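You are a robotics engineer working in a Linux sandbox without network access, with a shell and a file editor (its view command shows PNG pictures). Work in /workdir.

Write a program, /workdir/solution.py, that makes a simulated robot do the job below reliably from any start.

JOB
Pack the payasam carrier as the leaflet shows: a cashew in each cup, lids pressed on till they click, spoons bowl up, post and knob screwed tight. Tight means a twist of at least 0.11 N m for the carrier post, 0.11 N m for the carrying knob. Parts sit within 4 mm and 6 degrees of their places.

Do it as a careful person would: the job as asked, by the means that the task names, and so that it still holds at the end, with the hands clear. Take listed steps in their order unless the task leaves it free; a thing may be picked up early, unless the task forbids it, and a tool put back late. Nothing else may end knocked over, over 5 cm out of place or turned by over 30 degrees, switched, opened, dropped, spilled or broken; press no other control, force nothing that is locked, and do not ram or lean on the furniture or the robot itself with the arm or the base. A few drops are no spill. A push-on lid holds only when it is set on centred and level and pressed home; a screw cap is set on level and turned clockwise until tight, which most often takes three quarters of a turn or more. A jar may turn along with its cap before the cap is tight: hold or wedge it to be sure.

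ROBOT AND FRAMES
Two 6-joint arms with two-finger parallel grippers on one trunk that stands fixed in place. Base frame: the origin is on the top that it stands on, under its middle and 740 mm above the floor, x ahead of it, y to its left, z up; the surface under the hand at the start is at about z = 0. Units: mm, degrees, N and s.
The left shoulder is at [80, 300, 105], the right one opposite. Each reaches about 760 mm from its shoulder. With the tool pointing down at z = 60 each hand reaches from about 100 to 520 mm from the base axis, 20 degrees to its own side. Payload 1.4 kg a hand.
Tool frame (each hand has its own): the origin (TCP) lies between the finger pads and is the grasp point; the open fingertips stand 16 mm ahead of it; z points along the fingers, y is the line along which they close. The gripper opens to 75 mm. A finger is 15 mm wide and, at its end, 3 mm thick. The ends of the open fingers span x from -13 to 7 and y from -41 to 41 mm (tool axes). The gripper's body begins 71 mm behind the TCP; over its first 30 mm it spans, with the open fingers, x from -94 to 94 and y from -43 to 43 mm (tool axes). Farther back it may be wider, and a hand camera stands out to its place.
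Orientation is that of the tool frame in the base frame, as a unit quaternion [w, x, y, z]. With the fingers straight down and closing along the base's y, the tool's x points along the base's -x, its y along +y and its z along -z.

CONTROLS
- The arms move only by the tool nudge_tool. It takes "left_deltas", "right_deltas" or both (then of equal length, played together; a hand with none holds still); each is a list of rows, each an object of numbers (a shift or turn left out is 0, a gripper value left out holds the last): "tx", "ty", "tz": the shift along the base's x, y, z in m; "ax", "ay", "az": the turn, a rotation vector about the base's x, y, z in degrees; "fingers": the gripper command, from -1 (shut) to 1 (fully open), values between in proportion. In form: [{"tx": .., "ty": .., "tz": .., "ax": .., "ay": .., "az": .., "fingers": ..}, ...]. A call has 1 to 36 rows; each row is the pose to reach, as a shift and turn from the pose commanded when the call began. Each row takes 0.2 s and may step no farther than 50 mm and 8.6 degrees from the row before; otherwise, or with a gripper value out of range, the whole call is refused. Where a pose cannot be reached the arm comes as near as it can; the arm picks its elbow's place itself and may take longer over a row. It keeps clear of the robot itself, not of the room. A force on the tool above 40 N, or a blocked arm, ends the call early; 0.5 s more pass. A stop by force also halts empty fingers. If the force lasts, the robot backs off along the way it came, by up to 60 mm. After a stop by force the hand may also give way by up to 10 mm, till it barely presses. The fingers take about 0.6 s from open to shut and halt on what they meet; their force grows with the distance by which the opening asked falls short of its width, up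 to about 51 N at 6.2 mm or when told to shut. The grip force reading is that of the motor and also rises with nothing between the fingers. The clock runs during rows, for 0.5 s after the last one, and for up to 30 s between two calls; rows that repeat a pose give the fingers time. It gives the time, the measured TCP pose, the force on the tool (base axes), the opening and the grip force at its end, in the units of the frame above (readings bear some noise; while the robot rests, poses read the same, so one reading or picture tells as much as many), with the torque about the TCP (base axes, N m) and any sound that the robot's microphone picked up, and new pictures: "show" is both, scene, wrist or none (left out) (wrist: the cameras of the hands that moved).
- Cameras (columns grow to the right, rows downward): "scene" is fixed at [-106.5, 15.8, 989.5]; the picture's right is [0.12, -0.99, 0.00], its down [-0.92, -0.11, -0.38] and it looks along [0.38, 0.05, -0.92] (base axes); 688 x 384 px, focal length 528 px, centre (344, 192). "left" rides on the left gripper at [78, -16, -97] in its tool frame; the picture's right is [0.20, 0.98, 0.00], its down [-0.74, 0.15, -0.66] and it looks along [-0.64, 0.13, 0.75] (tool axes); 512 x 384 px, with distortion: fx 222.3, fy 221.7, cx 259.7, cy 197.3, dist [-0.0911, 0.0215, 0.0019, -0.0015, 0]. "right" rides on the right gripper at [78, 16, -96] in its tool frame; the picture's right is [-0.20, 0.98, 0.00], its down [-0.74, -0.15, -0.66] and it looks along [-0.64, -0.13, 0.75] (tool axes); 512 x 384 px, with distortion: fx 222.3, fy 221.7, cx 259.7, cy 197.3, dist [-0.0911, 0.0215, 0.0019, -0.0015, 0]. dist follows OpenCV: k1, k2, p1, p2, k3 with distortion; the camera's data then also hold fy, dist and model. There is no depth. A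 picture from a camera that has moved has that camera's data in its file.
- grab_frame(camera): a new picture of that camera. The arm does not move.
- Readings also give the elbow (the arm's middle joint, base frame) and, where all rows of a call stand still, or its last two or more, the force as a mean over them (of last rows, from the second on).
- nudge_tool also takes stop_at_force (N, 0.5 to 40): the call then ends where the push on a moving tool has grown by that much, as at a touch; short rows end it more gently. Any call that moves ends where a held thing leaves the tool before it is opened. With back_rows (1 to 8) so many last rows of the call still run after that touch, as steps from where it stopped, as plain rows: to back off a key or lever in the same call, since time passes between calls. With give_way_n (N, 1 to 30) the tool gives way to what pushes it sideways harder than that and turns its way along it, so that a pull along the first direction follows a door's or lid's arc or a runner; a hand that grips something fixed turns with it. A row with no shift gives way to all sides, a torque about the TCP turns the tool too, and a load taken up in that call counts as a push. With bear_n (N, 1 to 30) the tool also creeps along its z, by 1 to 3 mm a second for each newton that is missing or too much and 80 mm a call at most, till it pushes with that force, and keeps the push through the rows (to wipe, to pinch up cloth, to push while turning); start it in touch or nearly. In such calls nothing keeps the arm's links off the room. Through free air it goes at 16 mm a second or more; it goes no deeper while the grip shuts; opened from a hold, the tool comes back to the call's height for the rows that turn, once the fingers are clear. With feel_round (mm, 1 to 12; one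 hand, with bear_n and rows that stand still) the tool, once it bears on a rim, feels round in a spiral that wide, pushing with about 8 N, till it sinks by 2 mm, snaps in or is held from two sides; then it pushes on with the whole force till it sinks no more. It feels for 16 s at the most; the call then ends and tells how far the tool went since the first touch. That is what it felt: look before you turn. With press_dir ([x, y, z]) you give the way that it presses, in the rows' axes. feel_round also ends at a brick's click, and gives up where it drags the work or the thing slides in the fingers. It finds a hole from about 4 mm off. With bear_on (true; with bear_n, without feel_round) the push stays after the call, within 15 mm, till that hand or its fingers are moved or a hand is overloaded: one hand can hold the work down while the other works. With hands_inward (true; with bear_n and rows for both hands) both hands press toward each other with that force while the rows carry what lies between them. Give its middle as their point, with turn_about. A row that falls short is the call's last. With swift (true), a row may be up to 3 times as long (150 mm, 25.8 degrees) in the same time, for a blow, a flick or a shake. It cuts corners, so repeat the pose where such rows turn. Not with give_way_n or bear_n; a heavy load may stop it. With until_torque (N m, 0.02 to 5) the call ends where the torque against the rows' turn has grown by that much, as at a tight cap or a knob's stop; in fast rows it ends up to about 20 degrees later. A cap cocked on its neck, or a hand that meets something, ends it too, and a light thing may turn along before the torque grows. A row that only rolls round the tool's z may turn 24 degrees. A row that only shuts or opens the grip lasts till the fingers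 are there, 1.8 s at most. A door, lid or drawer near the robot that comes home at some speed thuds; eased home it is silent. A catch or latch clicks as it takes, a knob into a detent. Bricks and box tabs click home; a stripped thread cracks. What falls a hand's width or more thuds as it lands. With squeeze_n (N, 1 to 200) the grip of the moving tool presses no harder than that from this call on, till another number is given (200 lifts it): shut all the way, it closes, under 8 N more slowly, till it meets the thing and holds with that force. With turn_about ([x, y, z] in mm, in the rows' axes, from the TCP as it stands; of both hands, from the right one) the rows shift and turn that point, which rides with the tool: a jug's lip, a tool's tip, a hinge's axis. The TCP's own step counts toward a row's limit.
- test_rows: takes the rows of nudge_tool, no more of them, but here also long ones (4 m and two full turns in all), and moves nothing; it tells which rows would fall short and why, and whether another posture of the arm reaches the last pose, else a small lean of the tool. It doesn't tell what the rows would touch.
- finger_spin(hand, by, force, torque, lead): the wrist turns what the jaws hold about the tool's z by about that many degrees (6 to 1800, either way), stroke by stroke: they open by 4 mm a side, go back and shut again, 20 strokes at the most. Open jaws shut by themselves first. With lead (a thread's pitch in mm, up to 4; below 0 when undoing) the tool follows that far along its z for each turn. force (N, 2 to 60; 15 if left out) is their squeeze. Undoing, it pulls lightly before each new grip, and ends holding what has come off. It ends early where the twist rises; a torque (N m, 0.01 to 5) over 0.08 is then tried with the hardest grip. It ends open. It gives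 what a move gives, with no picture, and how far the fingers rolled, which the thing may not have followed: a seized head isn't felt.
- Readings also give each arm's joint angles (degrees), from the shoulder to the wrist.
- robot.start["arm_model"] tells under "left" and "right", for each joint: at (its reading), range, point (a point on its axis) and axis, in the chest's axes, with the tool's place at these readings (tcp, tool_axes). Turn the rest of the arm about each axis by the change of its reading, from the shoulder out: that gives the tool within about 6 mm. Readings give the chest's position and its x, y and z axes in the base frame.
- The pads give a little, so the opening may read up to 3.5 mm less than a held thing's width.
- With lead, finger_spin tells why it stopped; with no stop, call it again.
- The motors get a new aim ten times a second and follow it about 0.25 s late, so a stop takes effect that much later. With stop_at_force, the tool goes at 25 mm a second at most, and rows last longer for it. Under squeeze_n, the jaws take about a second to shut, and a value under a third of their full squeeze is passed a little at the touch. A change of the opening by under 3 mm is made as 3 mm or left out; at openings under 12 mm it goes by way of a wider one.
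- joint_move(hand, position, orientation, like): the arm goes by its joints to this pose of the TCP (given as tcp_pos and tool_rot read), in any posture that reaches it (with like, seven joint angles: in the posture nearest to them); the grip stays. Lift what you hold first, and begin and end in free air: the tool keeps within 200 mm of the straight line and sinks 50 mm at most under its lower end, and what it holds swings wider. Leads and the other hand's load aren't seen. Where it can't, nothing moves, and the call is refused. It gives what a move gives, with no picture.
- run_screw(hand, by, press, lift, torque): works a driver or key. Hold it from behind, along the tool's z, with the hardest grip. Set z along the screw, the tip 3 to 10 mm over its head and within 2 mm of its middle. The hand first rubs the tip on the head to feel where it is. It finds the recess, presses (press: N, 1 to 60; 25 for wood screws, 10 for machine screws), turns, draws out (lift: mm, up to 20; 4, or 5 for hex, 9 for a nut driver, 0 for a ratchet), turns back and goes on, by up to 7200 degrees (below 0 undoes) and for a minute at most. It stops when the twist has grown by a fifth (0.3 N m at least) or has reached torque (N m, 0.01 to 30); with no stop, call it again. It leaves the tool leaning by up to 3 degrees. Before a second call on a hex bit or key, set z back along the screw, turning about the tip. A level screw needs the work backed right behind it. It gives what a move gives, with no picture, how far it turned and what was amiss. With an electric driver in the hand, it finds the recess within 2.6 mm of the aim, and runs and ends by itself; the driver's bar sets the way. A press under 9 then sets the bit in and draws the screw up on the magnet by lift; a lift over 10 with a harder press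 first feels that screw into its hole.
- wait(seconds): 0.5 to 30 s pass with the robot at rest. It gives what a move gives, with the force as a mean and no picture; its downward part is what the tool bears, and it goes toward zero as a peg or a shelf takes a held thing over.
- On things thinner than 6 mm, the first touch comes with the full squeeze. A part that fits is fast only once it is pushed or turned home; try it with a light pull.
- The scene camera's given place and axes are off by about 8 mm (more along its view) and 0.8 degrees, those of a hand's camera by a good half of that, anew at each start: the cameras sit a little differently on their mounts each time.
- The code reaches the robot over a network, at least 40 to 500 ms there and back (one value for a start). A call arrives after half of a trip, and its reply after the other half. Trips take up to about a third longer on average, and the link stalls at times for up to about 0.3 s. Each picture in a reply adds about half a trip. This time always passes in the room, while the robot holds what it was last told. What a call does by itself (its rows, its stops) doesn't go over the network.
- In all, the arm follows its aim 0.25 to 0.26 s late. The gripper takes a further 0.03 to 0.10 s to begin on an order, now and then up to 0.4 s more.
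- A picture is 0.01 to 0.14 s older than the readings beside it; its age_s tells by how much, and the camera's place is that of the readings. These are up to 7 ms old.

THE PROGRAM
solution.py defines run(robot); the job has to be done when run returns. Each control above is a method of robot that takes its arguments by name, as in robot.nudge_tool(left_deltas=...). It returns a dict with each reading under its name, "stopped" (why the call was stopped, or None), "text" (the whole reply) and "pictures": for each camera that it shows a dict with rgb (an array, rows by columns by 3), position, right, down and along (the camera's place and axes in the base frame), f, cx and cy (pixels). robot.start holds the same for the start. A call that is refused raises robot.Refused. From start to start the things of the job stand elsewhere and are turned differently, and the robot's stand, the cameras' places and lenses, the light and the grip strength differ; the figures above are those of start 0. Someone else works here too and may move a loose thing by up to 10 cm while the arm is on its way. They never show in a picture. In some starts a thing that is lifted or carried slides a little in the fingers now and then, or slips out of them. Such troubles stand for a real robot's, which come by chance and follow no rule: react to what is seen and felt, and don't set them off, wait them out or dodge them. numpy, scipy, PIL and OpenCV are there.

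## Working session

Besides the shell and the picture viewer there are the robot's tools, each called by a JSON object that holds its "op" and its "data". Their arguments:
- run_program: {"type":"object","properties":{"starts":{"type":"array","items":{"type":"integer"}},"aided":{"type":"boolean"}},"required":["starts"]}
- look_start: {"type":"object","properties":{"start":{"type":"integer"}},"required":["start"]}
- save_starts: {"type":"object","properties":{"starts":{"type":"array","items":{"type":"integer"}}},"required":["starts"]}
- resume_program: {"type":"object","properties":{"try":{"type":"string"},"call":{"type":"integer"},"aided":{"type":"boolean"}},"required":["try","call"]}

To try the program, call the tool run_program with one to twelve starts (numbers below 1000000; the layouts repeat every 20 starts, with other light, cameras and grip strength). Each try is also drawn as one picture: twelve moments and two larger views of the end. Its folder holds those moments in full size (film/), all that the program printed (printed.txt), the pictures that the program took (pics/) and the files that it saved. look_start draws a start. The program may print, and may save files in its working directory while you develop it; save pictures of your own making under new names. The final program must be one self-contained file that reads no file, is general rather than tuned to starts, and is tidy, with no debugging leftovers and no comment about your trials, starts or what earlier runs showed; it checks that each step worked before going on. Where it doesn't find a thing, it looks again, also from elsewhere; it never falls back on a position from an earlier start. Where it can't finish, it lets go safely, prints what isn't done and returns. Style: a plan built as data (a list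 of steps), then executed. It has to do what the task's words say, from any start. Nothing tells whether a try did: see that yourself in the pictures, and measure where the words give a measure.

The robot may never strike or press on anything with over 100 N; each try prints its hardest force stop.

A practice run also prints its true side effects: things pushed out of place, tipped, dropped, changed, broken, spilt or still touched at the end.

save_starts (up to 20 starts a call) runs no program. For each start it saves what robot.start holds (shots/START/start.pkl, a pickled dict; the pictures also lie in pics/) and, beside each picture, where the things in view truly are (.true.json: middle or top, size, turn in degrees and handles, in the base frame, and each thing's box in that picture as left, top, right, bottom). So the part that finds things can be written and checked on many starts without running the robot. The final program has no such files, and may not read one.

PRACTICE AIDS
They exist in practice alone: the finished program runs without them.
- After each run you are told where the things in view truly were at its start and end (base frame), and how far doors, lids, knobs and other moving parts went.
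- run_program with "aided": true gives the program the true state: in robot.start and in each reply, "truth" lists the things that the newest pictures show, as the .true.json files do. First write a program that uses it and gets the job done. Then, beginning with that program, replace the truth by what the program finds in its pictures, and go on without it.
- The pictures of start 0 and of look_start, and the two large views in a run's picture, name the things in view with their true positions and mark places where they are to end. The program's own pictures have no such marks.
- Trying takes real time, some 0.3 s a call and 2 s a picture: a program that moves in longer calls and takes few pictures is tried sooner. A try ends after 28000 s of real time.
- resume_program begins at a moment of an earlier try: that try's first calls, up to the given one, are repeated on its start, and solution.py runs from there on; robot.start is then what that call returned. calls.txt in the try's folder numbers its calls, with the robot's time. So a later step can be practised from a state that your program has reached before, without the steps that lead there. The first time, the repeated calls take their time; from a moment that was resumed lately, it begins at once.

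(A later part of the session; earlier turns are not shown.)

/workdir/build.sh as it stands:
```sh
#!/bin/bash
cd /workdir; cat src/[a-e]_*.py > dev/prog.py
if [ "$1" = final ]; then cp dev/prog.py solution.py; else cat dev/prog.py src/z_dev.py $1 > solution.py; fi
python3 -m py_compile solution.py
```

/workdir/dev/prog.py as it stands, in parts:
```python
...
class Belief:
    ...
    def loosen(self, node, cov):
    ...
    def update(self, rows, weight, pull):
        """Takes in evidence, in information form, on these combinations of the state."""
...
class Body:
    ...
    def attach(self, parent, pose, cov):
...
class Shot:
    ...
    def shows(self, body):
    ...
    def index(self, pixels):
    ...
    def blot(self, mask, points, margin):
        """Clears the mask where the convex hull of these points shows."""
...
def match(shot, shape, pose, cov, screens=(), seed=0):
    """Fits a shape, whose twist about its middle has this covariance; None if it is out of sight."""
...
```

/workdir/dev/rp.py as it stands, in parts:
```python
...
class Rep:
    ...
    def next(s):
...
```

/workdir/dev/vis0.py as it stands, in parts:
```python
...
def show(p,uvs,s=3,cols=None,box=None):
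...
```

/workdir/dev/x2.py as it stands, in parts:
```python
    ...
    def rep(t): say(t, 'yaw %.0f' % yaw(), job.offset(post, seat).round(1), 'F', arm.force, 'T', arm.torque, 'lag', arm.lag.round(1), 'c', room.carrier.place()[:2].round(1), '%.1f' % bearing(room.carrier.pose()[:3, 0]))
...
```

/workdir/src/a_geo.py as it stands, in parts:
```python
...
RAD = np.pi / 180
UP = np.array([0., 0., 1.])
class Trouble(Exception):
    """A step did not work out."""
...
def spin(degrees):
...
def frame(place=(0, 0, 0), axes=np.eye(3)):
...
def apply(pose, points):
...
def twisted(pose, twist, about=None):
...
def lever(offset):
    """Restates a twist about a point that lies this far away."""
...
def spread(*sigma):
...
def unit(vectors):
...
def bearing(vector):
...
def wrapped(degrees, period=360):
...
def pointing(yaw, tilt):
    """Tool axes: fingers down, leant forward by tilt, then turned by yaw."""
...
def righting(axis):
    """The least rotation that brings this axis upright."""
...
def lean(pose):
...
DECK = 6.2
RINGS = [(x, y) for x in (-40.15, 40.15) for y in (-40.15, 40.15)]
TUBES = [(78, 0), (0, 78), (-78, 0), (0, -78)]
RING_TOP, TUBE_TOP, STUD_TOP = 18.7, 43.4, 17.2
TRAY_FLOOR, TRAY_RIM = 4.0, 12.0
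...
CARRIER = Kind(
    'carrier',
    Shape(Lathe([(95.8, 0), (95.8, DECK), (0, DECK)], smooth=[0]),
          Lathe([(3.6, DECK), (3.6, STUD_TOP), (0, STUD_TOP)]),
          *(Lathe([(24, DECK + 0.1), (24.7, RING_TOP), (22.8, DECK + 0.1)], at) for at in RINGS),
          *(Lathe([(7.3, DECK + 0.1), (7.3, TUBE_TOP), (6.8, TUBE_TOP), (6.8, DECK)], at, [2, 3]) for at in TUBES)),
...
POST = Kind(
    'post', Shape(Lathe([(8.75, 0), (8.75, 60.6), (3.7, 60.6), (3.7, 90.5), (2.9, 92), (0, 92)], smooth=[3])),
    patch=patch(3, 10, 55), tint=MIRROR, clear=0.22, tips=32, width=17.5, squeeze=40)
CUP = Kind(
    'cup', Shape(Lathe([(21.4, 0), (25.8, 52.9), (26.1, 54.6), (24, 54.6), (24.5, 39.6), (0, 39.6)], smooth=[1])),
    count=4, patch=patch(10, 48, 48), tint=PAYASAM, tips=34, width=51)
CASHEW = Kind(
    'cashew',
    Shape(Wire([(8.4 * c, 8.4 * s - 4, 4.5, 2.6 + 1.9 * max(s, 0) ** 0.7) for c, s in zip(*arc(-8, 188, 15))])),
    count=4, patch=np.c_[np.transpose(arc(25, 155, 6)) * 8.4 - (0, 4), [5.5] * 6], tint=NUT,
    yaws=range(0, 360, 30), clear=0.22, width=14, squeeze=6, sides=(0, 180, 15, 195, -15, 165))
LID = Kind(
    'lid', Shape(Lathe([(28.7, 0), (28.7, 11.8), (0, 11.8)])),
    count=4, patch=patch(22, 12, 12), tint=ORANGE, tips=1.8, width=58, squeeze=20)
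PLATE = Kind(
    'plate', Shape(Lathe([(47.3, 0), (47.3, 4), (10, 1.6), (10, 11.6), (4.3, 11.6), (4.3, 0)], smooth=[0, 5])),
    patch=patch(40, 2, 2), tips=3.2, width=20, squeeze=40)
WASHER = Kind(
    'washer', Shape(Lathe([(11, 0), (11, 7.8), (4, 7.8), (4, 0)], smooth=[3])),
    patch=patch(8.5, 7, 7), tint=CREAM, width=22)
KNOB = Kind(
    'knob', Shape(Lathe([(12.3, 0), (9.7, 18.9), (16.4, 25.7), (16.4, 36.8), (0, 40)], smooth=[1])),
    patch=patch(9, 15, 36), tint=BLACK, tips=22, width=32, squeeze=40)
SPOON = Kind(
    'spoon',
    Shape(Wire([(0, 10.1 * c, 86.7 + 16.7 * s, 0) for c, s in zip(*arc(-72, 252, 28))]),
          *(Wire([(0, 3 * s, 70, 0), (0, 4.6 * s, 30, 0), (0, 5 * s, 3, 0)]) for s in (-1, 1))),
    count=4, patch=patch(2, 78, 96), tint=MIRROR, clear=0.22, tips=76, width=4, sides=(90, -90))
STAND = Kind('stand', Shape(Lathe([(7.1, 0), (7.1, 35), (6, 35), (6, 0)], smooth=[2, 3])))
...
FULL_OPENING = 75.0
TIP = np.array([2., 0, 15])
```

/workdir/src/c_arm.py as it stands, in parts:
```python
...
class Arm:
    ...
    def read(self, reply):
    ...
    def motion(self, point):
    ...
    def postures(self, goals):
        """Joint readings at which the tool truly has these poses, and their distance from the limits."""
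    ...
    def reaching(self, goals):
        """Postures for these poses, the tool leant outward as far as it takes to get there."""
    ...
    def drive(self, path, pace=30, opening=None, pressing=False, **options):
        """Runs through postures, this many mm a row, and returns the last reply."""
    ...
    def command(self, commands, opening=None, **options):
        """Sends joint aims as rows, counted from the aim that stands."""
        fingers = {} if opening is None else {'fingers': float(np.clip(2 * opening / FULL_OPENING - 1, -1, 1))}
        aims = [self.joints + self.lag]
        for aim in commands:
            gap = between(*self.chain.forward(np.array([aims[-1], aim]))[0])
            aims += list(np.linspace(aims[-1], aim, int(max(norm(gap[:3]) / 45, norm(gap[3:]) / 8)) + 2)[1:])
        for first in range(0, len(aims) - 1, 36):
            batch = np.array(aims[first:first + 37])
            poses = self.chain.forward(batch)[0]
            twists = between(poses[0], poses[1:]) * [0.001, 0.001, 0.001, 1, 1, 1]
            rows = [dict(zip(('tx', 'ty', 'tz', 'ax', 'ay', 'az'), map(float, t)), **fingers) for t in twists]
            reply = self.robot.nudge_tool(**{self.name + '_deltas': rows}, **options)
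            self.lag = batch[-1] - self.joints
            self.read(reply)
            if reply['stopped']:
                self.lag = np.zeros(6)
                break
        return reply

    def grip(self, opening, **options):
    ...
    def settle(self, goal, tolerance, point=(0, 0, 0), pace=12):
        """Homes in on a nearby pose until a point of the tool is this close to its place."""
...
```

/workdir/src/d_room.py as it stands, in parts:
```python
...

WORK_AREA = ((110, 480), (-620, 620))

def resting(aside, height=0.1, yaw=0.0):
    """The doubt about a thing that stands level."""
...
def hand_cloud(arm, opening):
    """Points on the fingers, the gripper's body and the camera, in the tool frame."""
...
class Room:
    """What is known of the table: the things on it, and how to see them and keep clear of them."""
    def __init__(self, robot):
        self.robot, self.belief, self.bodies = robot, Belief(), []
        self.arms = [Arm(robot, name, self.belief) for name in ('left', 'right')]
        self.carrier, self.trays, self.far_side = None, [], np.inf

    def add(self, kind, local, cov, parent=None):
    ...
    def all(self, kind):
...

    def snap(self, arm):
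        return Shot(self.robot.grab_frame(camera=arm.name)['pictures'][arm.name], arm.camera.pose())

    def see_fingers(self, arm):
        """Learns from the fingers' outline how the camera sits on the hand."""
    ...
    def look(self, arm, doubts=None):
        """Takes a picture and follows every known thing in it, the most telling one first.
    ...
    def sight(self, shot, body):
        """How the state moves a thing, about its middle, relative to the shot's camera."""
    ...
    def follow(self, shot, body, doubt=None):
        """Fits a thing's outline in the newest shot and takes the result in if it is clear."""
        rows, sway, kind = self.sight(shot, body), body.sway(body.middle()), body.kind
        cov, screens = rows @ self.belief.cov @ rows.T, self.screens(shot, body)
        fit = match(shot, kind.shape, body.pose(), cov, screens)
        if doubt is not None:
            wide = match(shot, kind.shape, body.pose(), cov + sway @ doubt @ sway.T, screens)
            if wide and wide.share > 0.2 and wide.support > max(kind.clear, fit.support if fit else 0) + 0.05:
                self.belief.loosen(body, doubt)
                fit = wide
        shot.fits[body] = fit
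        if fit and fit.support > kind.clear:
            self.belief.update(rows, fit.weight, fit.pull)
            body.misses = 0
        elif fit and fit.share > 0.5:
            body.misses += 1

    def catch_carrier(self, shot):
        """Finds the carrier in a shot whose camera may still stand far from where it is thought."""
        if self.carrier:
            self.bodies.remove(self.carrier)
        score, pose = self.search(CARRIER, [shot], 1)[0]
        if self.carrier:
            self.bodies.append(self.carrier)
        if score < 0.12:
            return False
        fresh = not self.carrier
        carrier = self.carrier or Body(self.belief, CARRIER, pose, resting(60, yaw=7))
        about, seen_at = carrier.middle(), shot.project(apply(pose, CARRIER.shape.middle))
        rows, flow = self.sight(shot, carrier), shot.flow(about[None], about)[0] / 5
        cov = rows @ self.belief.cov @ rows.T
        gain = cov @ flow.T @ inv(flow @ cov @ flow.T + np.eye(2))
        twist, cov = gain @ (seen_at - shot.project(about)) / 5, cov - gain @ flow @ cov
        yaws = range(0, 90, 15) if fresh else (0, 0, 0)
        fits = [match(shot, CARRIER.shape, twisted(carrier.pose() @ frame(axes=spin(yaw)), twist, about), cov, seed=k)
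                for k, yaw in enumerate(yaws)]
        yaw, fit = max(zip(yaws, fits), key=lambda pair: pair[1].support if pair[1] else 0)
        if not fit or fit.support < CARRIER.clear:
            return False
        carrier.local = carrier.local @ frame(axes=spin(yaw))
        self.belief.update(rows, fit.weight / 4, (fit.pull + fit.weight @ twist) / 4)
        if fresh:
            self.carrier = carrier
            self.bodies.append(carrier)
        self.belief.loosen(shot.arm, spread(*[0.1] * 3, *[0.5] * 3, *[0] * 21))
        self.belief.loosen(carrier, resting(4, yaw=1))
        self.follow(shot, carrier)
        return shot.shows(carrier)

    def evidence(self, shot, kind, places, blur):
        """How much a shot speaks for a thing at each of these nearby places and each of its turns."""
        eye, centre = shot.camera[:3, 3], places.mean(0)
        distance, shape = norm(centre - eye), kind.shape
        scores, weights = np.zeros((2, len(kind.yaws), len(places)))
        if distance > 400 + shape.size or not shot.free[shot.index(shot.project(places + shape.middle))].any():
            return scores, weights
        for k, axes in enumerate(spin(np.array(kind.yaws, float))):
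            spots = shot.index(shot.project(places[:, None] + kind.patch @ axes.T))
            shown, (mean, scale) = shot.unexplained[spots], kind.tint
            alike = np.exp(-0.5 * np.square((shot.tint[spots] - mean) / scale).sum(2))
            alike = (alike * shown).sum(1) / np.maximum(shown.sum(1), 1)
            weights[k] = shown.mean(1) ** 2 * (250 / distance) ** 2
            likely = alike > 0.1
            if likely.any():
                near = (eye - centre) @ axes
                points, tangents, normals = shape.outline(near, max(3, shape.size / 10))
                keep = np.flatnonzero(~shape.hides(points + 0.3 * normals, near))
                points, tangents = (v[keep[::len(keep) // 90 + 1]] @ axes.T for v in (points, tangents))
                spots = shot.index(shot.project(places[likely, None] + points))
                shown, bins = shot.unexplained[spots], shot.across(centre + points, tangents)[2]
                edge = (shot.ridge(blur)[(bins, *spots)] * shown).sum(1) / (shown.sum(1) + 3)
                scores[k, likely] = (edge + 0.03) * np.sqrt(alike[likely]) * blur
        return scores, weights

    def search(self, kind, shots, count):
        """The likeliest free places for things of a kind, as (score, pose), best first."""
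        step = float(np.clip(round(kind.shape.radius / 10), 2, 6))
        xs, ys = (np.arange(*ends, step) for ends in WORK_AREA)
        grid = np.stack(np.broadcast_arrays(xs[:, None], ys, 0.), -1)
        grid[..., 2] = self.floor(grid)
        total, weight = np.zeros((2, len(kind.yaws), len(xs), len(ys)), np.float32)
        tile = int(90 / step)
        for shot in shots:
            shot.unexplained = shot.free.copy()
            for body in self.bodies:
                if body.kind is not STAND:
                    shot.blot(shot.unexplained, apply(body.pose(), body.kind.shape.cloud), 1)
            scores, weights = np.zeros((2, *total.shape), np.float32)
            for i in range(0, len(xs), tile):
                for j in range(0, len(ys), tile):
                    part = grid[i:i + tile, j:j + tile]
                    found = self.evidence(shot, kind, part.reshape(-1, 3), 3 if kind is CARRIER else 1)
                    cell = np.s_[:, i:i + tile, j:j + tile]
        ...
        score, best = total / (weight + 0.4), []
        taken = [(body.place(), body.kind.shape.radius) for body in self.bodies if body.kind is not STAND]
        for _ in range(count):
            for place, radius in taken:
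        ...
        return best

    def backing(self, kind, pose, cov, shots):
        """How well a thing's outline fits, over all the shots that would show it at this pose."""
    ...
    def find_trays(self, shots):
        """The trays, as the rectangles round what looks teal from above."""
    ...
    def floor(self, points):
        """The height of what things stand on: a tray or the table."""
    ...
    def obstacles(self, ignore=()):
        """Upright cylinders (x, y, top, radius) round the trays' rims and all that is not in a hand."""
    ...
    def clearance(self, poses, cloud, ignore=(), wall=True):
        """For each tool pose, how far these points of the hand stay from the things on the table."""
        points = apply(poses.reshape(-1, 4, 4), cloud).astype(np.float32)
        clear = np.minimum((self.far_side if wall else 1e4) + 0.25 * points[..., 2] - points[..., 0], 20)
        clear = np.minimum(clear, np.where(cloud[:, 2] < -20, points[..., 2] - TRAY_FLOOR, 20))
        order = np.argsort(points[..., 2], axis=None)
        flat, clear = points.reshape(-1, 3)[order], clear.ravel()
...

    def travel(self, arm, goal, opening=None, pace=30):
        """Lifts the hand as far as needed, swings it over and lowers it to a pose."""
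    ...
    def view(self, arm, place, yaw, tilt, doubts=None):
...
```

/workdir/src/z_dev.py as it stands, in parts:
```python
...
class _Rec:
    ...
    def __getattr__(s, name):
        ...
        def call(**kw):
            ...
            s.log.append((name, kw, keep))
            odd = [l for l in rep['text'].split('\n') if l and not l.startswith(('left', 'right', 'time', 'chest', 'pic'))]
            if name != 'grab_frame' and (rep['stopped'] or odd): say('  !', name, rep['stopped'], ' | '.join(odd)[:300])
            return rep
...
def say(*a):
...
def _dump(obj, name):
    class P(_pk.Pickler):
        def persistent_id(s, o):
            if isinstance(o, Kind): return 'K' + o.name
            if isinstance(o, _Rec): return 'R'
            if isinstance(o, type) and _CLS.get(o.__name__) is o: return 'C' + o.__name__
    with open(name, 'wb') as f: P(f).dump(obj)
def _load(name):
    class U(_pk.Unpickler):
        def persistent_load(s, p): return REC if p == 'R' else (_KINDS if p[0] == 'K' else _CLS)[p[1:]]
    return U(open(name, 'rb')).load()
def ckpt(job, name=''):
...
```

View /workdir/runs/009_start0/pics/000_scene.png

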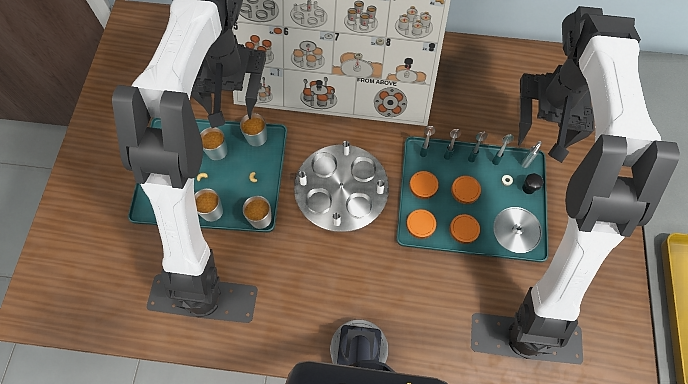

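```bash
cd /workdir; python3 - <<'E'
def sub(f,a,b,n=1):
    s=open(f).read(); assert s.count(a)>=1,(f,a); open(f,'w').write(s.replace(a,b) if n==0 else s.replace(a,b,n))
sub('src/a_geo.py',"tips=76, width=4, sides=(90, -90))","tips=77, width=20, squeeze=20, sides=(0, 180))")
sub('src/a_geo.py',"tips=1.8, width=58, squeeze=20)","tips=1.8, width=58, squeeze=15)")
sub('src/a_geo.py',"tips=32, width=17.5, squeeze=40)","tips=32, width=17.5, squeeze=50)")
s=open('src/d_room.py').read()
a=s.index("    def catch_carrier("); b=s.index("    def evidence(")
s=s[:a]+'''    def catch_carrier(self, shot):
        """Finds the carrier anew, in a shot whose camera may still stand far from where it is thought."""
        aboard = [body for body in self.bodies if self.aboard(body)]
        score, pose = self.search(CARRIER, [shot], 1, aboard)[0]
        if score < 0.08:
            return False
        about = apply(pose, CARRIER.shape.middle)
        rows, flow = shot.arm.camera.motion(about), shot.flow(about[None], about)[0] / 5
        cov = rows @ self.belief.cov @ rows.T + resting(60, yaw=7)
        cov = cov - cov @ flow.T @ solve(flow @ cov @ flow.T + np.eye(2), flow @ cov)
        before = bearing(self.carrier.pose()[:3, 0]) if self.carrier else 0
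        poses = frame(pose[:3, 3], spin(before + np.arange(-45, 45, 15.)))
        fits = [match(shot, CARRIER.shape, pose, cov, seed=k) for k, pose in enumerate(poses)]
        pose, fit = max(zip(poses, fits), key=lambda pair: pair[1].support if pair[1] else 0)
        if not fit or fit.support < CARRIER.clear * (0.7 if len(aboard) > 2 else 1):
            return False
        self.carrier = self.carrier or self.add(CARRIER, pose, resting(60))
        self.carrier.attach(None, pose, resting(60, yaw=7))
        self.belief.update(self.sight(shot, self.carrier), fit.weight / 4, fit.pull / 4)
        self.belief.loosen(self.carrier, resting(4, yaw=1))
        self.belief.loosen(shot.arm, spread(*[0.1] * 3, *[0.4] * 3, *[0] * 21))
        self.follow(shot, self.carrier)
        return shot.shows(self.carrier)

'''+s[b:]
s=s.replace('''    def snap(self, arm):''','''    def aboard(self, body):
        """Whether this is the carrier or something that rides on it."""
        return body is self.carrier or isinstance(body.parent, Body) and self.aboard(body.parent)

    def snap(self, arm):''')
s=s.replace("def search(self, kind, shots, count):","def search(self, kind, shots, count, ignore=()):")
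s=s.replace('''        tile = int(90 / step)
''','''        tile, known = int(90 / step), [b for b in self.bodies if b.kind is not STAND and b not in ignore]
''')
s=s.replace('''            for body in self.bodies:
                if body.kind is not STAND:
                    shot.blot(shot.unexplained, apply(body.pose(), body.kind.shape.cloud), 1)
''','''            for body in known:
                shot.blot(shot.unexplained, apply(body.pose(), body.kind.shape.cloud), 1)
''')
s=s.replace("for body in self.bodies if body.kind is not STAND]\n        for _ in range(count)","for body in known]\n        for _ in range(count)")
s=s.replace("wide.support > max(kind.clear, fit.support if fit else 0) + 0.05","wide.support > max(kind.clear, fit.support + 0.08 if fit else 0)")
s=s.replace("self.carrier, self.trays, self.far_side = None, [], np.inf","self.carrier, self.trays, self.leaflet = None, [], None")
s=s.replace("""        clear = np.minimum((self.far_side if wall else 1e4) + 0.25 * points[..., 2] - points[..., 0], 20)
        clear = np.minimum(clear, np.where(cloud[:, 2] < -20, points[..., 2] - TRAY_FLOOR, 20))
""","""        clear = np.minimum(np.where(cloud[:, 2] < -20, points[..., 2] - TRAY_FLOOR, 20), 20)
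        if wall and self.leaflet is not None:
            x, y, z = np.moveaxis(points - self.leaflet, -1, 0)
            clear = np.minimum(clear, np.maximum(0.25 * z - x, abs(y) - LEAFLET_WIDTH / 2))
""")
s=s.replace("WORK_AREA = ((110, 480), (-620, 620))","WORK_AREA = ((110, 500), (-640, 640))\nLEAFLET_WIDTH = 480")
open('src/d_room.py','w').write(s)
sub('src/c_arm.py',"""            if reply['stopped']:
                self.lag = np.zeros(6)
                break
""","""            if reply['stopped'] or 'bear_n' in options:
                self.lag = np.zeros(6)
            if reply['stopped']:
                break
""")
E
cat > src/e_job.py <<'E'


# --------------------------------------------------------------------- job

TILTS = np.arange(0, 46, 5.)
SWEEP = ((190, -60), (200, 80), (210, 220), (210, 360), (210, 490), (300, 430), (300, 280), (300, 130))
LOOSE_KINDS = (PLATE, CUP, LID, KNOB, WASHER, POST, SPOON, CASHEW)
NUDGED = resting(5, 0.1, 3)
DITHER = ((0, 0), (0, 0), (1.5, 0), (-1.5, 0), (0, 1.5), (0, -1.5), (3, 0), (-3, 0))
PITCH, TIGHT = 1.25, 0.18


@dataclass
class Seat:
    """Where a part goes: its pose on a parent, and how far above that its foot meets the mouth."""
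    parent: Body
    local: np.ndarray
    depth: float = 0
    play: float = 0.6

    def pose(self):
        return self.parent.pose() @ self.local if self.parent else self.local

    def offset(self, body):
        return apply(inv(self.pose()), body.place())


@dataclass
class Grasp:
    """A way to move a part: the arm, its tilt, and its yaws on the part and at the seat."""
    cost: float
    arm: Arm
    tilt: float
    take: float
    leave: float


def gripping(kind, yaw, tilt):
    """The tool's pose in the frame of a part that it grips."""
    axes = pointing(yaw, tilt)
    height = kind.tips + 4 * np.sin(tilt * RAD)
    return frame(np.multiply.outer(height, UP) - axes @ TIP, axes)


def raised(pose, height):
    return frame(np.multiply.outer(height, UP)) @ pose


def slipping(body):
    """The doubt about a held part that may have slid or swung in the fingers."""
    shift = lever(body.local[:3, 3] - TIP + 5 * UP)
    return shift @ spread(2, 0.3, 3, 1, 6, 2) @ shift.T


class Job:
    def __init__(self, robot):
        self.room = Room(robot)
        self.arms, self.packed = self.room.arms, {}

    # ---- finding things

    def park(self, arm):
        place = np.array([210, 400 * arm.side, 180])
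        if norm(arm.place() - place) > 30:
            self.room.travel(arm, frame(place, pointing(20 * arm.side, 12)), pace=40)

    def call(self, arm):
        """Makes room for this arm."""
        self.park(next(other for other in self.arms if other is not arm))

    def nearest(self, place):
        return min(self.arms, key=lambda arm: norm(place - arm.chain.points[0]))

    def inspect(self, arm, place, back, height, yaw, tilt=15, doubts=None):
        """Looks at a place from above, turned by yaw from the arm's own heading."""
        yaw += arm.heading(place)
        return self.room.view(arm, place * [1, 1, 0] + spin(yaw) @ (-back, 0, height), yaw, tilt, doubts)

    def find_carrier(self, arm):
        room = self.room
        middle = room.carrier.place()[1] if room.carrier else 0
        for y, z in ((60, 190), (-60, 190), (160, 190), (0, 210), (-130, 180), (250, 190)):
            shot = room.view(arm, (190, middle + y * arm.side, z), -20 * arm.side, 10)
            if shot.shows(room.carrier) or room.catch_carrier(shot):
                return
        raise Trouble('the carrier was not found')

    def calibrate(self, arm):
        """Has a camera see the carrier from several sides."""
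        room, seen = self.room, 0
        self.call(arm)
        self.find_carrier(arm)
        for back, height, yaw, tilt in ((60, 190, 0, 15), (15, 140, 45, 25), (15, 140, -45, 25)) * 3:
            shot = self.inspect(arm, room.carrier.place(), back, height, yaw, tilt)
            seen = seen + 1 if shot.shows(room.carrier) else int(room.catch_carrier(shot))
            if seen == 3:
                return
        raise Trouble(f'the {arm.name} camera cannot follow the carrier')

    def sweep(self, arm, shift=(0, 0)):
        self.call(arm)
        return [self.room.view(arm, (x + shift[0], y * arm.side + shift[1], 175), -25 * arm.side * (y < 100), 10)
                for x, y in SWEEP]

    def notice(self, shots):
        """Adds the things that are still missing and that these shots show."""
        room = self.room
        for kind in LOOSE_KINDS:
            missing = kind.count - len(room.all(kind))
            if not missing:
                continue
            cov = spread(4, 3, 0.5, 2, 3, 4) if kind is SPOON else resting(3.5, 0.2, 15 * (kind is CASHEW))
            found = [(score, room.backing(kind, pose, cov, shots), pose)
                     for score, pose in room.search(kind, shots, missing + 1) if score > 0.09]
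            for score, support, pose in sorted(found, key=lambda f: -f[0] * f[1])[:missing]:
                if support > kind.clear and score * support > 0.04:
                    room.add(kind, pose, cov)
                    if kind is SPOON and all(norm(b.place() - pose[:3, 3]) > 20 for b in room.all(STAND)):
                        room.add(STAND, frame(pose[:3, 3] - (3, 0, 0)), resting(3))

    def survey(self):
        room, shots = self.room, []
        for arm in self.arms:
            seen = 0
            for yaw, opening in ((25, 75), (25, 50), (10, 62), (40, 75), (0, 55), (30, 65)):
                if seen < 3:
                    room.travel(arm, frame((270, 260 * arm.side, 230), pointing(-yaw * arm.side, 45)), opening, 40)
                    arm.grip(opening)
                    seen += room.see_fingers(arm)
            self.park(arm)
        for arm in self.arms:
            self.calibrate(arm)
            shots += self.sweep(arm)
        room.find_trays(shots)
        self.notice(shots)
        far = np.median([b.place()[0] for b in room.all(SPOON)] or room.carrier.place()[0] + 100)
        room.leaflet = np.array([far + 45, room.carrier.place()[1], 0])

    def loose(self, kind):
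        return [body for body in self.room.all(kind) if body not in self.packed.values()]

    def seek(self, place):
        """Looks round a place from three sides for whatever is missing."""
        arm = self.nearest(place)
        self.call(arm)
        self.notice([self.inspect(arm, place, 50, 175, yaw, 10) for yaw in (-40, 0, 40)])

    def take_stock(self, kind):
        """Forgets what is no longer seen, and searches until a loose thing of this kind is known."""
        room = self.room
        if room.carrier.misses > 1:
            arm = self.nearest(room.carrier.place())
            self.call(arm)
            self.find_carrier(arm)
        for body in [b for k in LOOSE_KINDS for b in self.loose(k) if b.misses > 2]:
            room.bodies.remove(body)
            self.seek(body.place())
        for shift in ((40, 30), (-30, -50), (70, -20)):
            for arm in self.arms[::1 if kind in (CUP, CASHEW) else -1]:
                if not self.loose(kind):
                    self.notice(self.sweep(arm, shift))
        if not self.loose(kind):
            raise Trouble(f'no {kind.name} was found')

    # ---- choosing grasps

    def costs(self, arm, body, pose, yaws, rise, gap):
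        """What it costs to have the hand on a part at this pose, for each yaw and tilt."""
        yaw, tilt = (grid.ravel() for grid in np.meshgrid(yaws, TILTS, indexing='ij'))
        tools = pose @ gripping(body.kind, yaw, tilt)
        margin = arm.postures(np.array([tools, raised(tools, rise)]))[1].reshape(2, -1).min(0)
        fits = margin > 2
        cost = np.full(len(tools), np.inf)
        if fits.any():
            clear = self.room.clearance(tools[fits], hand_cloud(arm, body.kind.width + gap), [body])
            aside = wrapped(bearing(tools[fits, :3, 1]) - 90 - arm.heading(pose[:3, 3]))
            cost[fits] = (np.maximum(9 - margin[fits], 0) ** 2 / 8 + np.maximum(8 - clear, 0) ** 2 / 4
                          + (aside / 60) ** 2 + np.where(clear < 0, np.inf, 0))
        return cost.reshape(len(yaws), -1)

    def best_grasp(self, body, start, seat):
        """The cheapest way for either arm to move a part from a pose to a seat."""
        kind, found, around = body.kind, [], np.arange(0, 360, 10.)
        takes = np.array(kind.sides, float) if kind.sides else around
        leaves = takes if kind is SPOON else around
        for arm in self.arms:
            cost = self.costs(arm, body, start, takes, 42 if kind is SPOON else 15, 14) + ((TILTS - 12) / 13) ** 2
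            cost = cost[:, None] + self.costs(arm, body, seat.pose(), leaves, seat.depth + 10, 10)
            i, j, k = np.unravel_index(cost.argmin(), cost.shape)
            found.append(Grasp(cost[i, j, k], arm, TILTS[k], takes[i], leaves[j]))
        return min(found, key=lambda grasp: grasp.cost)

    def spare_seats(self, body):
        """Where a part can be left for a while: a free tube, or the clearest spot of the table."""
        room = self.room
        if body.kind is SPOON:
            seats = [self.seat(step) for step in PLAN if step.kind is SPOON and step not in self.packed]
            return sorted(seats, key=lambda seat: seat.pose()[1, 3])[:1]
        spots = np.array([(x, y, 0.) for x in range(150, 261, 20) for y in range(-100, 101, 20)])
        x, y, _, radius = room.obstacles([body]).T
        room_left = (np.hypot(spots[:, :1] - x, spots[:, 1:2] - y) - radius).min(1) - body.kind.shape.radius
        spot = spots[np.argmax(np.minimum(room_left, 40) - 0.05 * norm(spots - (200, 0, 0), axis=1))]
        spot[2] = room.floor(spot)
        return [Seat(None, frame(spot), 2, 2)]

    def route(self, kind, seat):
        """Which loose part to move, how, and where to: its seat, or a stop where the other arm takes over."""
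        options = [(self.best_grasp(body, body.pose(), seat), body) for body in self.loose(kind)]
        grasp, body = min(options, key=lambda option: option[0].cost + 2 * option[1].misses)
        cost, best = grasp.cost, (body, grasp, seat)
        for body in self.loose(kind) if cost > 5 else ():
            for stop in self.spare_seats(body):
                first, second = self.best_grasp(body, body.pose(), stop), self.best_grasp(body, stop.pose(), seat)
                if first.cost + second.cost + 4 < cost and norm(stop.offset(body)) > 15:
                    cost, best = first.cost + second.cost + 4, (body, first, stop)
        if cost == np.inf:
            raise Trouble(f'no arm can bring a {kind.name} there')
        return best

    # ---- taking and leaving

    def take(self, body, grasp):
        room, arm, kind = self.room, grasp.arm, body.kind
        opening = min(kind.width + 15, FULL_OPENING)
        above = kind.shape.height - kind.tips

        def aim(height=0.):
            return raised(body.pose() @ gripping(kind, grasp.take, grasp.tilt), height)

        def check():
            if not room.look(arm, {body: NUDGED}).shows(body):
                body.misses += 3
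                raise Trouble(f'the {kind.name} is not where it was')

        self.call(arm)
        room.travel(arm, aim(above + 25), max(opening, 45))
        check()
        arm.drive(arm.reaching(aim(min(above, 25) + 6)), 12, opening)
        arm.settle(aim(min(above, 25) + 6), 1.5, TIP)
        check()
        arm.drive(arm.reaching(aim(2)), 8)
        arm.settle(aim(), 1.0, TIP)
        room.look(arm)
        arm.settle(aim(), 1.2, TIP)
        self.pinch(arm, body)
        arm.drive(arm.reaching(raised(arm.pose(), np.array([14, 28, 42] if kind is SPOON else [15]))), 8)
        self.watch(arm)

    def pinch(self, arm, body):
        """Shuts the fingers on a part, which they centre between their pads."""
        kind = body.kind
        arm.grip(0, squeeze_n=kind.squeeze)
        arm.grip(0)
        if not kind.width - 6 < arm.width < kind.width + 4:
            raise Trouble(f'the fingers closed to {arm.width} mm on the {kind.name}')
        local = inv(arm.pose()) @ body.pose()
        pinch = apply(local, (kind.tips + 5) * UP)
        local = twisted(local, np.array([0, -pinch[1], 0, 0, 0, 0]), pinch)
        axis = local[:3, 2]
        local = twisted(local, np.r_[0, 0, 0, np.cross(axis, unit(axis * [1, 0, 1])) / RAD], pinch * [1, 0, 1])
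        shift = lever(local[:3, 3] - pinch)
        cov = shift @ spread(0.8, 0.3, 0.8, 0.6, 1.5, 1) @ shift.T
        if kind is CASHEW:
            cov += spread(1, 1, 1, 6, 6, 6)
        body.attach(arm, arm.pose() @ local, cov)
        arm.held = body

    def watch(self, arm, doubts=None):
        """Checks that the part is still in the fingers, and how it sits there."""
        body = arm.held
        if arm.width < body.kind.width / 2:
            arm.held = None
            self.room.bodies.remove(body)
            raise Trouble(f'the {body.kind.name} slipped out of the fingers')
        return self.room.look(arm, {body: slipping(body), **(doubts or {})})

    def carrying(self, grasp, seat, height, aside=(0, 0)):
        """The tool's pose that has the held part upright, this far above its seat."""
        body, goal = grasp.arm.held, seat.pose()
        axes = spin(bearing(goal[:3, 0])) @ pointing(grasp.leave, grasp.tilt)
        place = apply(goal, spin(grasp.leave) @ (*aside, height))
        if body.kind is not CASHEW:
            axes = righting(axes @ body.local[:3, 2]) @ axes
        return frame(place - axes @ body.local[:3, 3], axes)

    def lower(self, grasp, seat, height, aside=(0, 0), pace=3):
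        grasp.arm.drive(grasp.arm.reaching(self.carrying(grasp, seat, height, aside)), pace, pressing=True)

    def insert(self, grasp, seat):
        """Lines the held part up over the mouth of its seat and lets it down, until it goes in."""
        room, arm = self.room, grasp.arm
        body, mouth = arm.held, seat.depth
        room.travel(arm, self.carrying(grasp, seat, mouth + 18), pace=25)
        shot = self.watch(arm, {room.carrier: NUDGED})
        if seat.parent and not (shot.shows(room.carrier) or shot.shows(seat.parent)):
            self.find_carrier(arm)
            room.travel(arm, self.carrying(grasp, seat, mouth + 18), pace=25)
            self.watch(arm, {room.carrier: NUDGED})
        for aside in DITHER:
            arm.drive(arm.reaching(self.carrying(grasp, seat, mouth + 8, aside)), 8)
            arm.settle(self.carrying(grasp, seat, mouth + 4, aside), 1.5, body.local[:3, 3])
            self.watch(arm)
            arm.settle(self.carrying(grasp, seat, mouth + 3, aside), seat.play, body.local[:3, 3])
            self.lower(grasp, seat, max(mouth - 8, -3) if mouth else 0, aside)
            self.watch(arm)
            offset = seat.offset(body)
            say('  first', offset.round(1), round(lean(body.pose()), 1), arm.force)
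            if mouth > 5 and offset[2] < mouth - 3.5:
                self.lower(grasp, seat, -3, pace=4)
                self.watch(arm)
                offset = seat.offset(body)
                say('  second', offset.round(1), round(lean(body.pose()), 1), arm.force)
            if offset[2] < 2 and norm(offset[:2]) < 4 and (lean(body.pose()) < 5 or body.kind is CASHEW):
                return
        raise Trouble(f'the {body.kind.name} does not go in')

    def let_go(self, arm, seat, gap=10):
        body, arm.held = arm.held, None
        arm.drive(arm.joints)
        pose = body.pose()
        arm.grip(min(body.kind.width + gap, FULL_OPENING))
        place = apply(seat.pose(), seat.offset(body) * [0.5, 0.5, 0.5])
        body.attach(seat.parent, frame(place, righting(pose[:3, 2]) @ pose[:3, :3]), spread(1, 1, 1.2, 1, 1, 1))

    def withdraw(self, arm, body):
        height = body.kind.shape.height - body.kind.tips + 12
        arm.drive(arm.reaching(raised(arm.pose(), np.linspace(0, height, 4)[1:])), 10)
        return self.room.look(arm, {body: spread(3, 3, 3, 4, 4, 3)})

    def move(self, kind, seat):
        """Brings a loose part to a seat, handing it over on the way if that is easier."""
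        for _ in range(3):
            self.take_stock(kind)
            body, grasp, stop = self.route(kind, seat)
            say('ROUTE', kind.name, body.place().round(), stop.pose()[:3, 3].round(), round(grasp.cost, 1), grasp.arm.name, grasp.tilt, grasp.take, grasp.leave, 'direct' if stop is seat else 'relay')
            self.take(body, grasp)
            say('  width', grasp.arm.width)
            self.insert(grasp, stop)
            self.let_go(grasp.arm, stop)
            self.withdraw(grasp.arm, body)
            say('  placed', stop.offset(body).round(1), round(lean(body.pose()), 1))
            if stop is seat:
                return body
        raise Trouble(f'the {kind.name} did not get to its seat')

    # ---- fastening

    def best_swing(self, body):
        """The arm, tilt and yaws that give the widest stroke round a part."""
        found = []
        for arm in self.arms:
            yaws = arm.heading(body.place()) + np.arange(100, -101, -5.)
            costs = self.costs(arm, body, frame(body.place()), yaws, 5, 12)
            costs -= ((yaws - yaws[20]) / 60)[:, None] ** 2
            for tilt, cost in zip(TILTS, costs.T):
                blocked = np.r_[-1, np.flatnonzero(cost > 2), len(yaws)]
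                k = np.diff(blocked).argmax()
                span = yaws[blocked[k] + 1:blocked[k + 1]][:35]
                found.append((len(span) - tilt / 5, arm, tilt, span))
        return max(found, key=lambda swing: swing[0])[1:]

    def screw(self, body, seat):
        """Turns a part clockwise, stroke by stroke, until it is down and resists."""
        room, kind = self.room, body.kind
        arm, tilt, yaws = self.best_swing(body)
        say('SWING', arm.name, tilt, yaws[0], yaws[-1])

        def around(yaw):
            return frame(body.place()) @ gripping(kind, yaw, tilt + 0 * yaw)

        self.call(arm)
        room.travel(arm, raised(around(yaws[0]), kind.shape.height - kind.tips + 15), kind.width + 16)
        room.look(arm, {room.carrier: NUDGED})
        arm.drive(arm.reaching(raised(around(yaws[0]), np.array([20, 10, 2]))), 8)
        stops = 0
        for stroke in range(int(3600 / (yaws[0] - yaws[-1])) + 4):
            room.look(arm)
            arm.settle(around(yaws[0]), 1.6, TIP)
            arm.grip(0, squeeze_n=kind.squeeze)
            arm.grip(0)
            width = arm.width
            turns = (yaws[1:] - yaws[0])[:, None] * [0, 0, PITCH / 360, 0, 0, 1]
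            path = arm.reaching(np.array([twisted(arm.pose(), twist, body.place()) for twist in turns]))
            reply = arm.drive(path, bear_n=6, press_dir=[0, 0, -1], until_torque=TIGHT)
            reached = wrapped(bearing(arm.pose()[:3, 1]) - 90 - yaws[17 % len(yaws)]) + yaws[17 % len(yaws)]
            arm.grip(kind.width + 14)
            body.local[2, 3] -= (yaws[0] - reached) / 360 * PITCH
            room.belief.loosen(body, spread(0.1, 0.1, 0.4, 0.1, 0.1, 0))
            room.belief.loosen(room.carrier, resting(0.6, 0, 0.5))
            room.look(arm, {room.carrier: resting(3, 0.1, 15)})
            stops += 'torque' in (reply['stopped'] or '')
            say('  stroke', round(yaws[0] - reached), width, seat.offset(body).round(2), round(lean(body.pose()), 1), arm.torque, room.carrier.place().round(1), round(bearing(room.carrier.pose()[:3, 0]), 1))
            if stops == 2:
                break
            arm.drive(arm.reaching(around(yaws[yaws > reached][::-1])), 12)
        self.withdraw(arm, body)

    def press(self, body, seat):
        """Presses a lid home with the shut fingertips."""
        room, arm = self.room, self.nearest(body.place())
        top = apply(body.pose(), (0, 0, body.kind.shape.height))
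        heading = arm.heading(top)
        poses = np.array([frame(top - pointing(heading + yaw, tilt) @ TIP, pointing(heading + yaw, tilt))
                          for tilt in TILTS for yaw in (0, 20, -20, 40, -40)])
        good = (arm.postures(raised(poses, 15))[1] > 6) & (room.clearance(poses, hand_cloud(arm, 0), [body, seat.parent]) > 8)
        tool = inv(body.pose()) @ poses[good.argmax()]
        self.call(arm)
        room.travel(arm, raised(body.pose() @ tool, 25), 30)
        room.look(arm)
        arm.drive(arm.reaching(raised(body.pose() @ tool, 6)), 8, 0)
        arm.grip(0, squeeze_n=25)
        arm.settle(raised(body.pose() @ tool, 3), 1.2, TIP)
        for force in (12, 20, 30):
            reply = arm.command([arm.joints + arm.lag] * 15, bear_n=force, press_dir=[0, 0, -1])
            say('  press', force, (apply(arm.pose(), TIP) - top).round(1), arm.force, reply['time'])
        arm.drive(arm.reaching(raised(arm.pose(), np.array([8, 25]))), 10)
        arm.grip(FULL_OPENING)
        room.belief.loosen(body, spread(1, 1, 2, 2, 2, 0))
        room.look(arm, {body: spread(3, 3, 3, 4, 4, 3)})
        say('  pressed', seat.offset(body).round(1), round(lean(body.pose()), 1))

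    # ---- steps

    def seat(self, step):
        parent = self.packed[step.on] if step.on else self.room.carrier
        return Seat(parent, frame(step.at), step.depth, step.play)

    def do(self, step):
        seat = self.seat(step)
        if step not in self.packed:
            self.packed[step] = self.move(step.kind, seat)
        if step.finish:
            step.finish(self, self.packed[step], seat)


@dataclass(frozen=True)
class Step:
    """One part to pack: where it is set, on the carrier or on an earlier step's part, and what then fastens it."""
    text: str
    kind: Kind
    at: tuple
    depth: float
    play: float = 0.6
    on: 'Step' = None
    finish: object = None


THE_POST = Step('post screwed on the stud', POST, (0, 0, DECK + 5.4), 5.6, finish=Job.screw)
THE_CUPS = [Step('cup in its ring', CUP, (*ring, DECK), RING_TOP - DECK, 1.0) for ring in RINGS]
PLAN = [
    THE_POST,
    *THE_CUPS,
    *(Step('cashew in its cup', CASHEW, (0, 0, 46), 0, 2.5, cup) for cup in THE_CUPS),
    *(Step('lid pressed on its cup', LID, (0, 0, 49), 5.6, 0.7, cup, Job.press) for cup in THE_CUPS),
    Step('keeper plate on the post', PLATE, (0, 0, 60.6), 31.4, on=THE_POST),
    Step('washer on the post', WASHER, (0, 0, 72.2), 19.8, on=THE_POST),
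    Step('knob screwed on the post', KNOB, (0, 0, 85.4), 6.6, on=THE_POST, finish=Job.screw),
    *(Step('spoon in its tube', SPOON, (*tube, DECK), TUBE_TOP - DECK, 0.8) for tube in TUBES),
]


def run(robot):
    job = Job(robot)
    job.survey()
    for step in PLAN:
        job.do(step)
E
python3 - <<'E'
def sub(f,a,b,n=1):
    s=open(f).read(); assert s.count(a)>=1,(f,a); open(f,'w').write(s.replace(a,b,n))
sub('/workdir/src/a_geo.py',"RINGS = [(x, y) for x in (-40.15, 40.15) for y in (-40.15, 40.15)]\nTUBES = [(78, 0), (0, 78), (-78, 0), (0, -78)]","RINGS = [(x, y) for x in (40.15, -40.15) for y in (40.15, -40.15)]\nTUBES = [(78, 0), (0, 78), (-78, 0), (0, -78)]")
sub('/workdir/src/z_dev.py',"            if isinstance(o, _Rec): return 'R'\n","            if isinstance(o, _Rec): return 'R'\n            if isinstance(o, Step): return 'S%d' % PLAN.index(o)\n")
sub('/workdir/src/z_dev.py',"return REC if p == 'R' else","return REC if p == 'R' else PLAN[int(p[1:])] if p[0] == 'S' else")
sub('/workdir/src/z_dev.py',"""if l and not l.startswith(('left', 'right', 'time', 'chest', 'pic'))]
            if name != 'grab_frame' and (rep['stopped'] or odd): say('  !', name, rep['stopped'], ' | '.join(odd)[:300])""","""if l and not l.startswith(('left_', 'right_', 'left joints', 'right joints', 'time', 'chest', 'pic'))]
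            if name != 'grab_frame' and (rep['stopped'] or odd): say('  !', ' | '.join(odd)[:300], [k for k in rep if 'sound' in k or 'heard' in k])""")
E
cat > dev/x3.py <<'E'
def experiment(robot):
    job = Job(robot); job.survey(); room = job.room
    say('FOUND', *[f'{b.kind.name}{b.place()[:2].round().astype(int)}' for b in room.bodies if b.kind is not STAND]); ckpt(job, 'survey')
    for i, step in enumerate(PLAN[:10]):
        say('STEP', i, step.text); job.do(step); ckpt(job, f'after {i}')
E
./build.sh dev/x3.py
```

```text
(no output)
```

{"op": "run_program", "data": {"starts": [0,12], "aided": true}}

```text
start 0: the program ran to its end; ended at 191 s after 163 calls; force stops 0; side effects: pc post is still touched; picture: runs/013_start0/film.png
truly, at the start (base frame, mm): carrier base middle [315.0, 70.0, 22.0], turned -90.0 degrees; payasam cup middle [228.0, 220.0, 32.0], turned -132.0 degrees; payasam spoon middle [414.0, -90.0, 56.0], turned -90.0 degrees; payasam cup middle [231.0, 319.0, 32.0], turned 126.0 degrees; fried cashew middle [300.0, 354.0, 9.0], turned -56.0 degrees; payasam spoon middle [414.0, -140.0, 56.0], turned -90.0 degrees; payasam cup middle [406.0, 261.0, 32.0], turned -168.0 degrees; fried cashew middle [306.0, 434.0, 9.0], turned 56.0 degrees; payasam spoon middle [414.0, -190.0, 56.0], turned -90.0 degrees; payasam cup middle [364.0, 337.0, 32.0], turned 93.0 degrees; fried cashew middle [313.0, 249.0, 9.0], turned 26.0 degrees; payasam spoon middle [414.0, -240.0, 56.0], turned -90.0 degrees; keeper plate middle [265.0, -283.0, 10.0], turned 90.0 degrees; thick washer middle [368.0, -262.0, 8.0], turned -164.0 degrees; cup lid middle [253.0, -95.0, 10.0], turned 90.0 degrees; cup lid middle [253.0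, -180.0, 10.0], turned 90.0 degrees
truly, at the end (base frame, mm): carrier base middle [315.0, 70.0, 22.0], turned -90.0 degrees; payasam cup middle [228.0, 220.0, 32.0], turned -132.0 degrees; fried cashew middle [232.0, 426.0, 9.0], turned 93.0 degrees; payasam spoon middle [414.0, -90.0, 56.0], turned -90.0 degrees; payasam cup middle [231.0, 319.0, 32.0], turned 126.0 degrees; fried cashew middle [300.0, 354.0, 9.0], turned -56.0 degrees; payasam spoon middle [414.0, -140.0, 56.0], turned -90.0 degrees; payasam cup middle [406.0, 261.0, 32.0], turned -168.0 degrees; fried cashew middle [306.0, 434.0, 9.0], turned 56.0 degrees; payasam spoon middle [414.0, -190.0, 56.0], turned -90.0 degrees; payasam cup middle [364.0, 337.0, 32.0], turned 93.0 degrees; fried cashew middle [313.0, 249.0, 9.0], turned 26.0 degrees; payasam spoon middle [414.0, -240.0, 56.0], turned -90.0 degrees; keeper plate middle [265.0, -283.0, 10.0], turned 90.0 degrees; thick washer middle [368.0, -262.0, 8.0], turned -164.0 degrees; cup lid middle [253.0, -95.0, 10.0], turned 90.0 degrees
)(rec)
         ~~~~~~~~~~~~~~~~~~~~~~~~~~~~~~~~~^^^^^
  File "solution.py", line 1503, in experiment
    say('STEP', i, step.text); job.do(step); ckpt(job, f'after {i}')
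                               ~~~~~~^^^^^^
  File "solution.py", line 1395, in do
    self.packed[step] = self.move(step.kind, seat)
                        ~~~~~~~~~^^^^^^^^^^^^^^^^^
  File "solution.py", line 1302, in move
    self.insert(grasp, stop)
    ~~~~~~~~~~~^^^^^^^^^^^^^
  File "solution.py", line 1279, in insert
    raise Trouble(f'the {body.kind.name} does not go in')
<run_path>.Trouble: the post does not go in

real 169 cpu 23

start 12: the program ran to its end; ended at 478 s after 283 calls; force stops 0; side effects: none; picture: runs/013_start12/film.png
truly, at the start (base frame, mm): carrier base middle [315.0, 20.0, 22.0], turned -90.0 degrees; payasam cup middle [287.0, 192.0, 32.0], turned 122.0 degrees; payasam spoon middle [414.0, -140.0, 56.0], turned -90.0 degrees; payasam cup middle [265.0, 280.0, 32.0], turned 90.0 degrees; fried cashew middle [223.0, 341.0, 9.0], turned 4.0 degrees; payasam spoon middle [414.0, -190.0, 56.0], turned -90.0 degrees; payasam cup middle [375.0, 190.0, 32.0], turned 90.0 degrees; fried cashew middle [320.0, 304.0, 9.0], turned 25.0 degrees; payasam spoon middle [414.0, -240.0, 56.0], turned -90.0 degrees; payasam cup middle [375.0, 280.0, 32.0], turned 90.0 degrees; fried cashew middle [428.0, 318.0, 9.0], turned 134.0 degrees; payasam spoon middle [414.0, -290.0, 56.0], turned -90.0 degrees; keeper plate middle [265.0, -333.0, 10.0], turned 90.0 degrees; thick washer middle [350.0, -298.0, 8.0], turned 90.0 degrees; cup lid middle [253.0, -145.0, 10.0], turned 90.0 degrees; cup lid middle [253.0, -230.0, 10.0], turned 90.0 degrees
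truly, at the end (base frame, mm): carrier base middle [315.0, 20.0, 22.0], turned -90.0 degrees; payasam cup middle [347.0, 236.0, 32.0], turned 123.0 degrees; payasam spoon middle [414.0, -140.0, 56.0], turned -90.0 degrees; payasam cup middle [274.0, 61.0, 35.0], turned 50.0 degrees; fried cashew middle [223.0, 341.0, 9.0], turned 4.0 degrees; payasam spoon middle [414.0, -190.0, 56.0], turned -90.0 degrees; payasam cup middle [355.0, 60.0, 35.0], turned 99.0 degrees; fried cashew middle [320.0, 304.0, 9.0], turned 25.0 degrees; payasam spoon middle [414.0, -240.0, 56.0], turned -90.0 degrees; payasam cup middle [356.0, -19.0, 35.0], turned 40.0 degrees; fried cashew middle [428.0, 318.0, 9.0], turned 134.0 degrees; payasam spoon middle [414.0, -290.0, 56.0], turned -90.0 degrees; keeper plate middle [265.0, -333.0, 10.0], turned 90.0 degrees; thick washer middle [350.0, -298.0, 8.0], turned 90.0 degrees; cup lid middle [253.0, -145.0, 10.0], turned 90.0 degrees; cup lid middle [253.0, -230.0, 10.0], turned 90.0 degrees
olution.py", line 1503, in experiment
    say('STEP', i, step.text); job.do(step); ckpt(job, f'after {i}')
                               ~~~~~~^^^^^^
  File "solution.py", line 1395, in do
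    self.packed[step] = self.move(step.kind, seat)
                        ~~~~~~~~~^^^^^^^^^^^^^^^^^
  File "solution.py", line 1300, in move
    self.take(body, grasp)
    ~~~~~~~~~^^^^^^^^^^^^^
  File "solution.py", line 1201, in take
    check()
    ~~~~~^^
  File "solution.py", line 1197, in check
    raise Trouble(f'the {kind.name} is not where it was')
<run_path>.Trouble: the cup is not where it was

real 401 cpu 35
```

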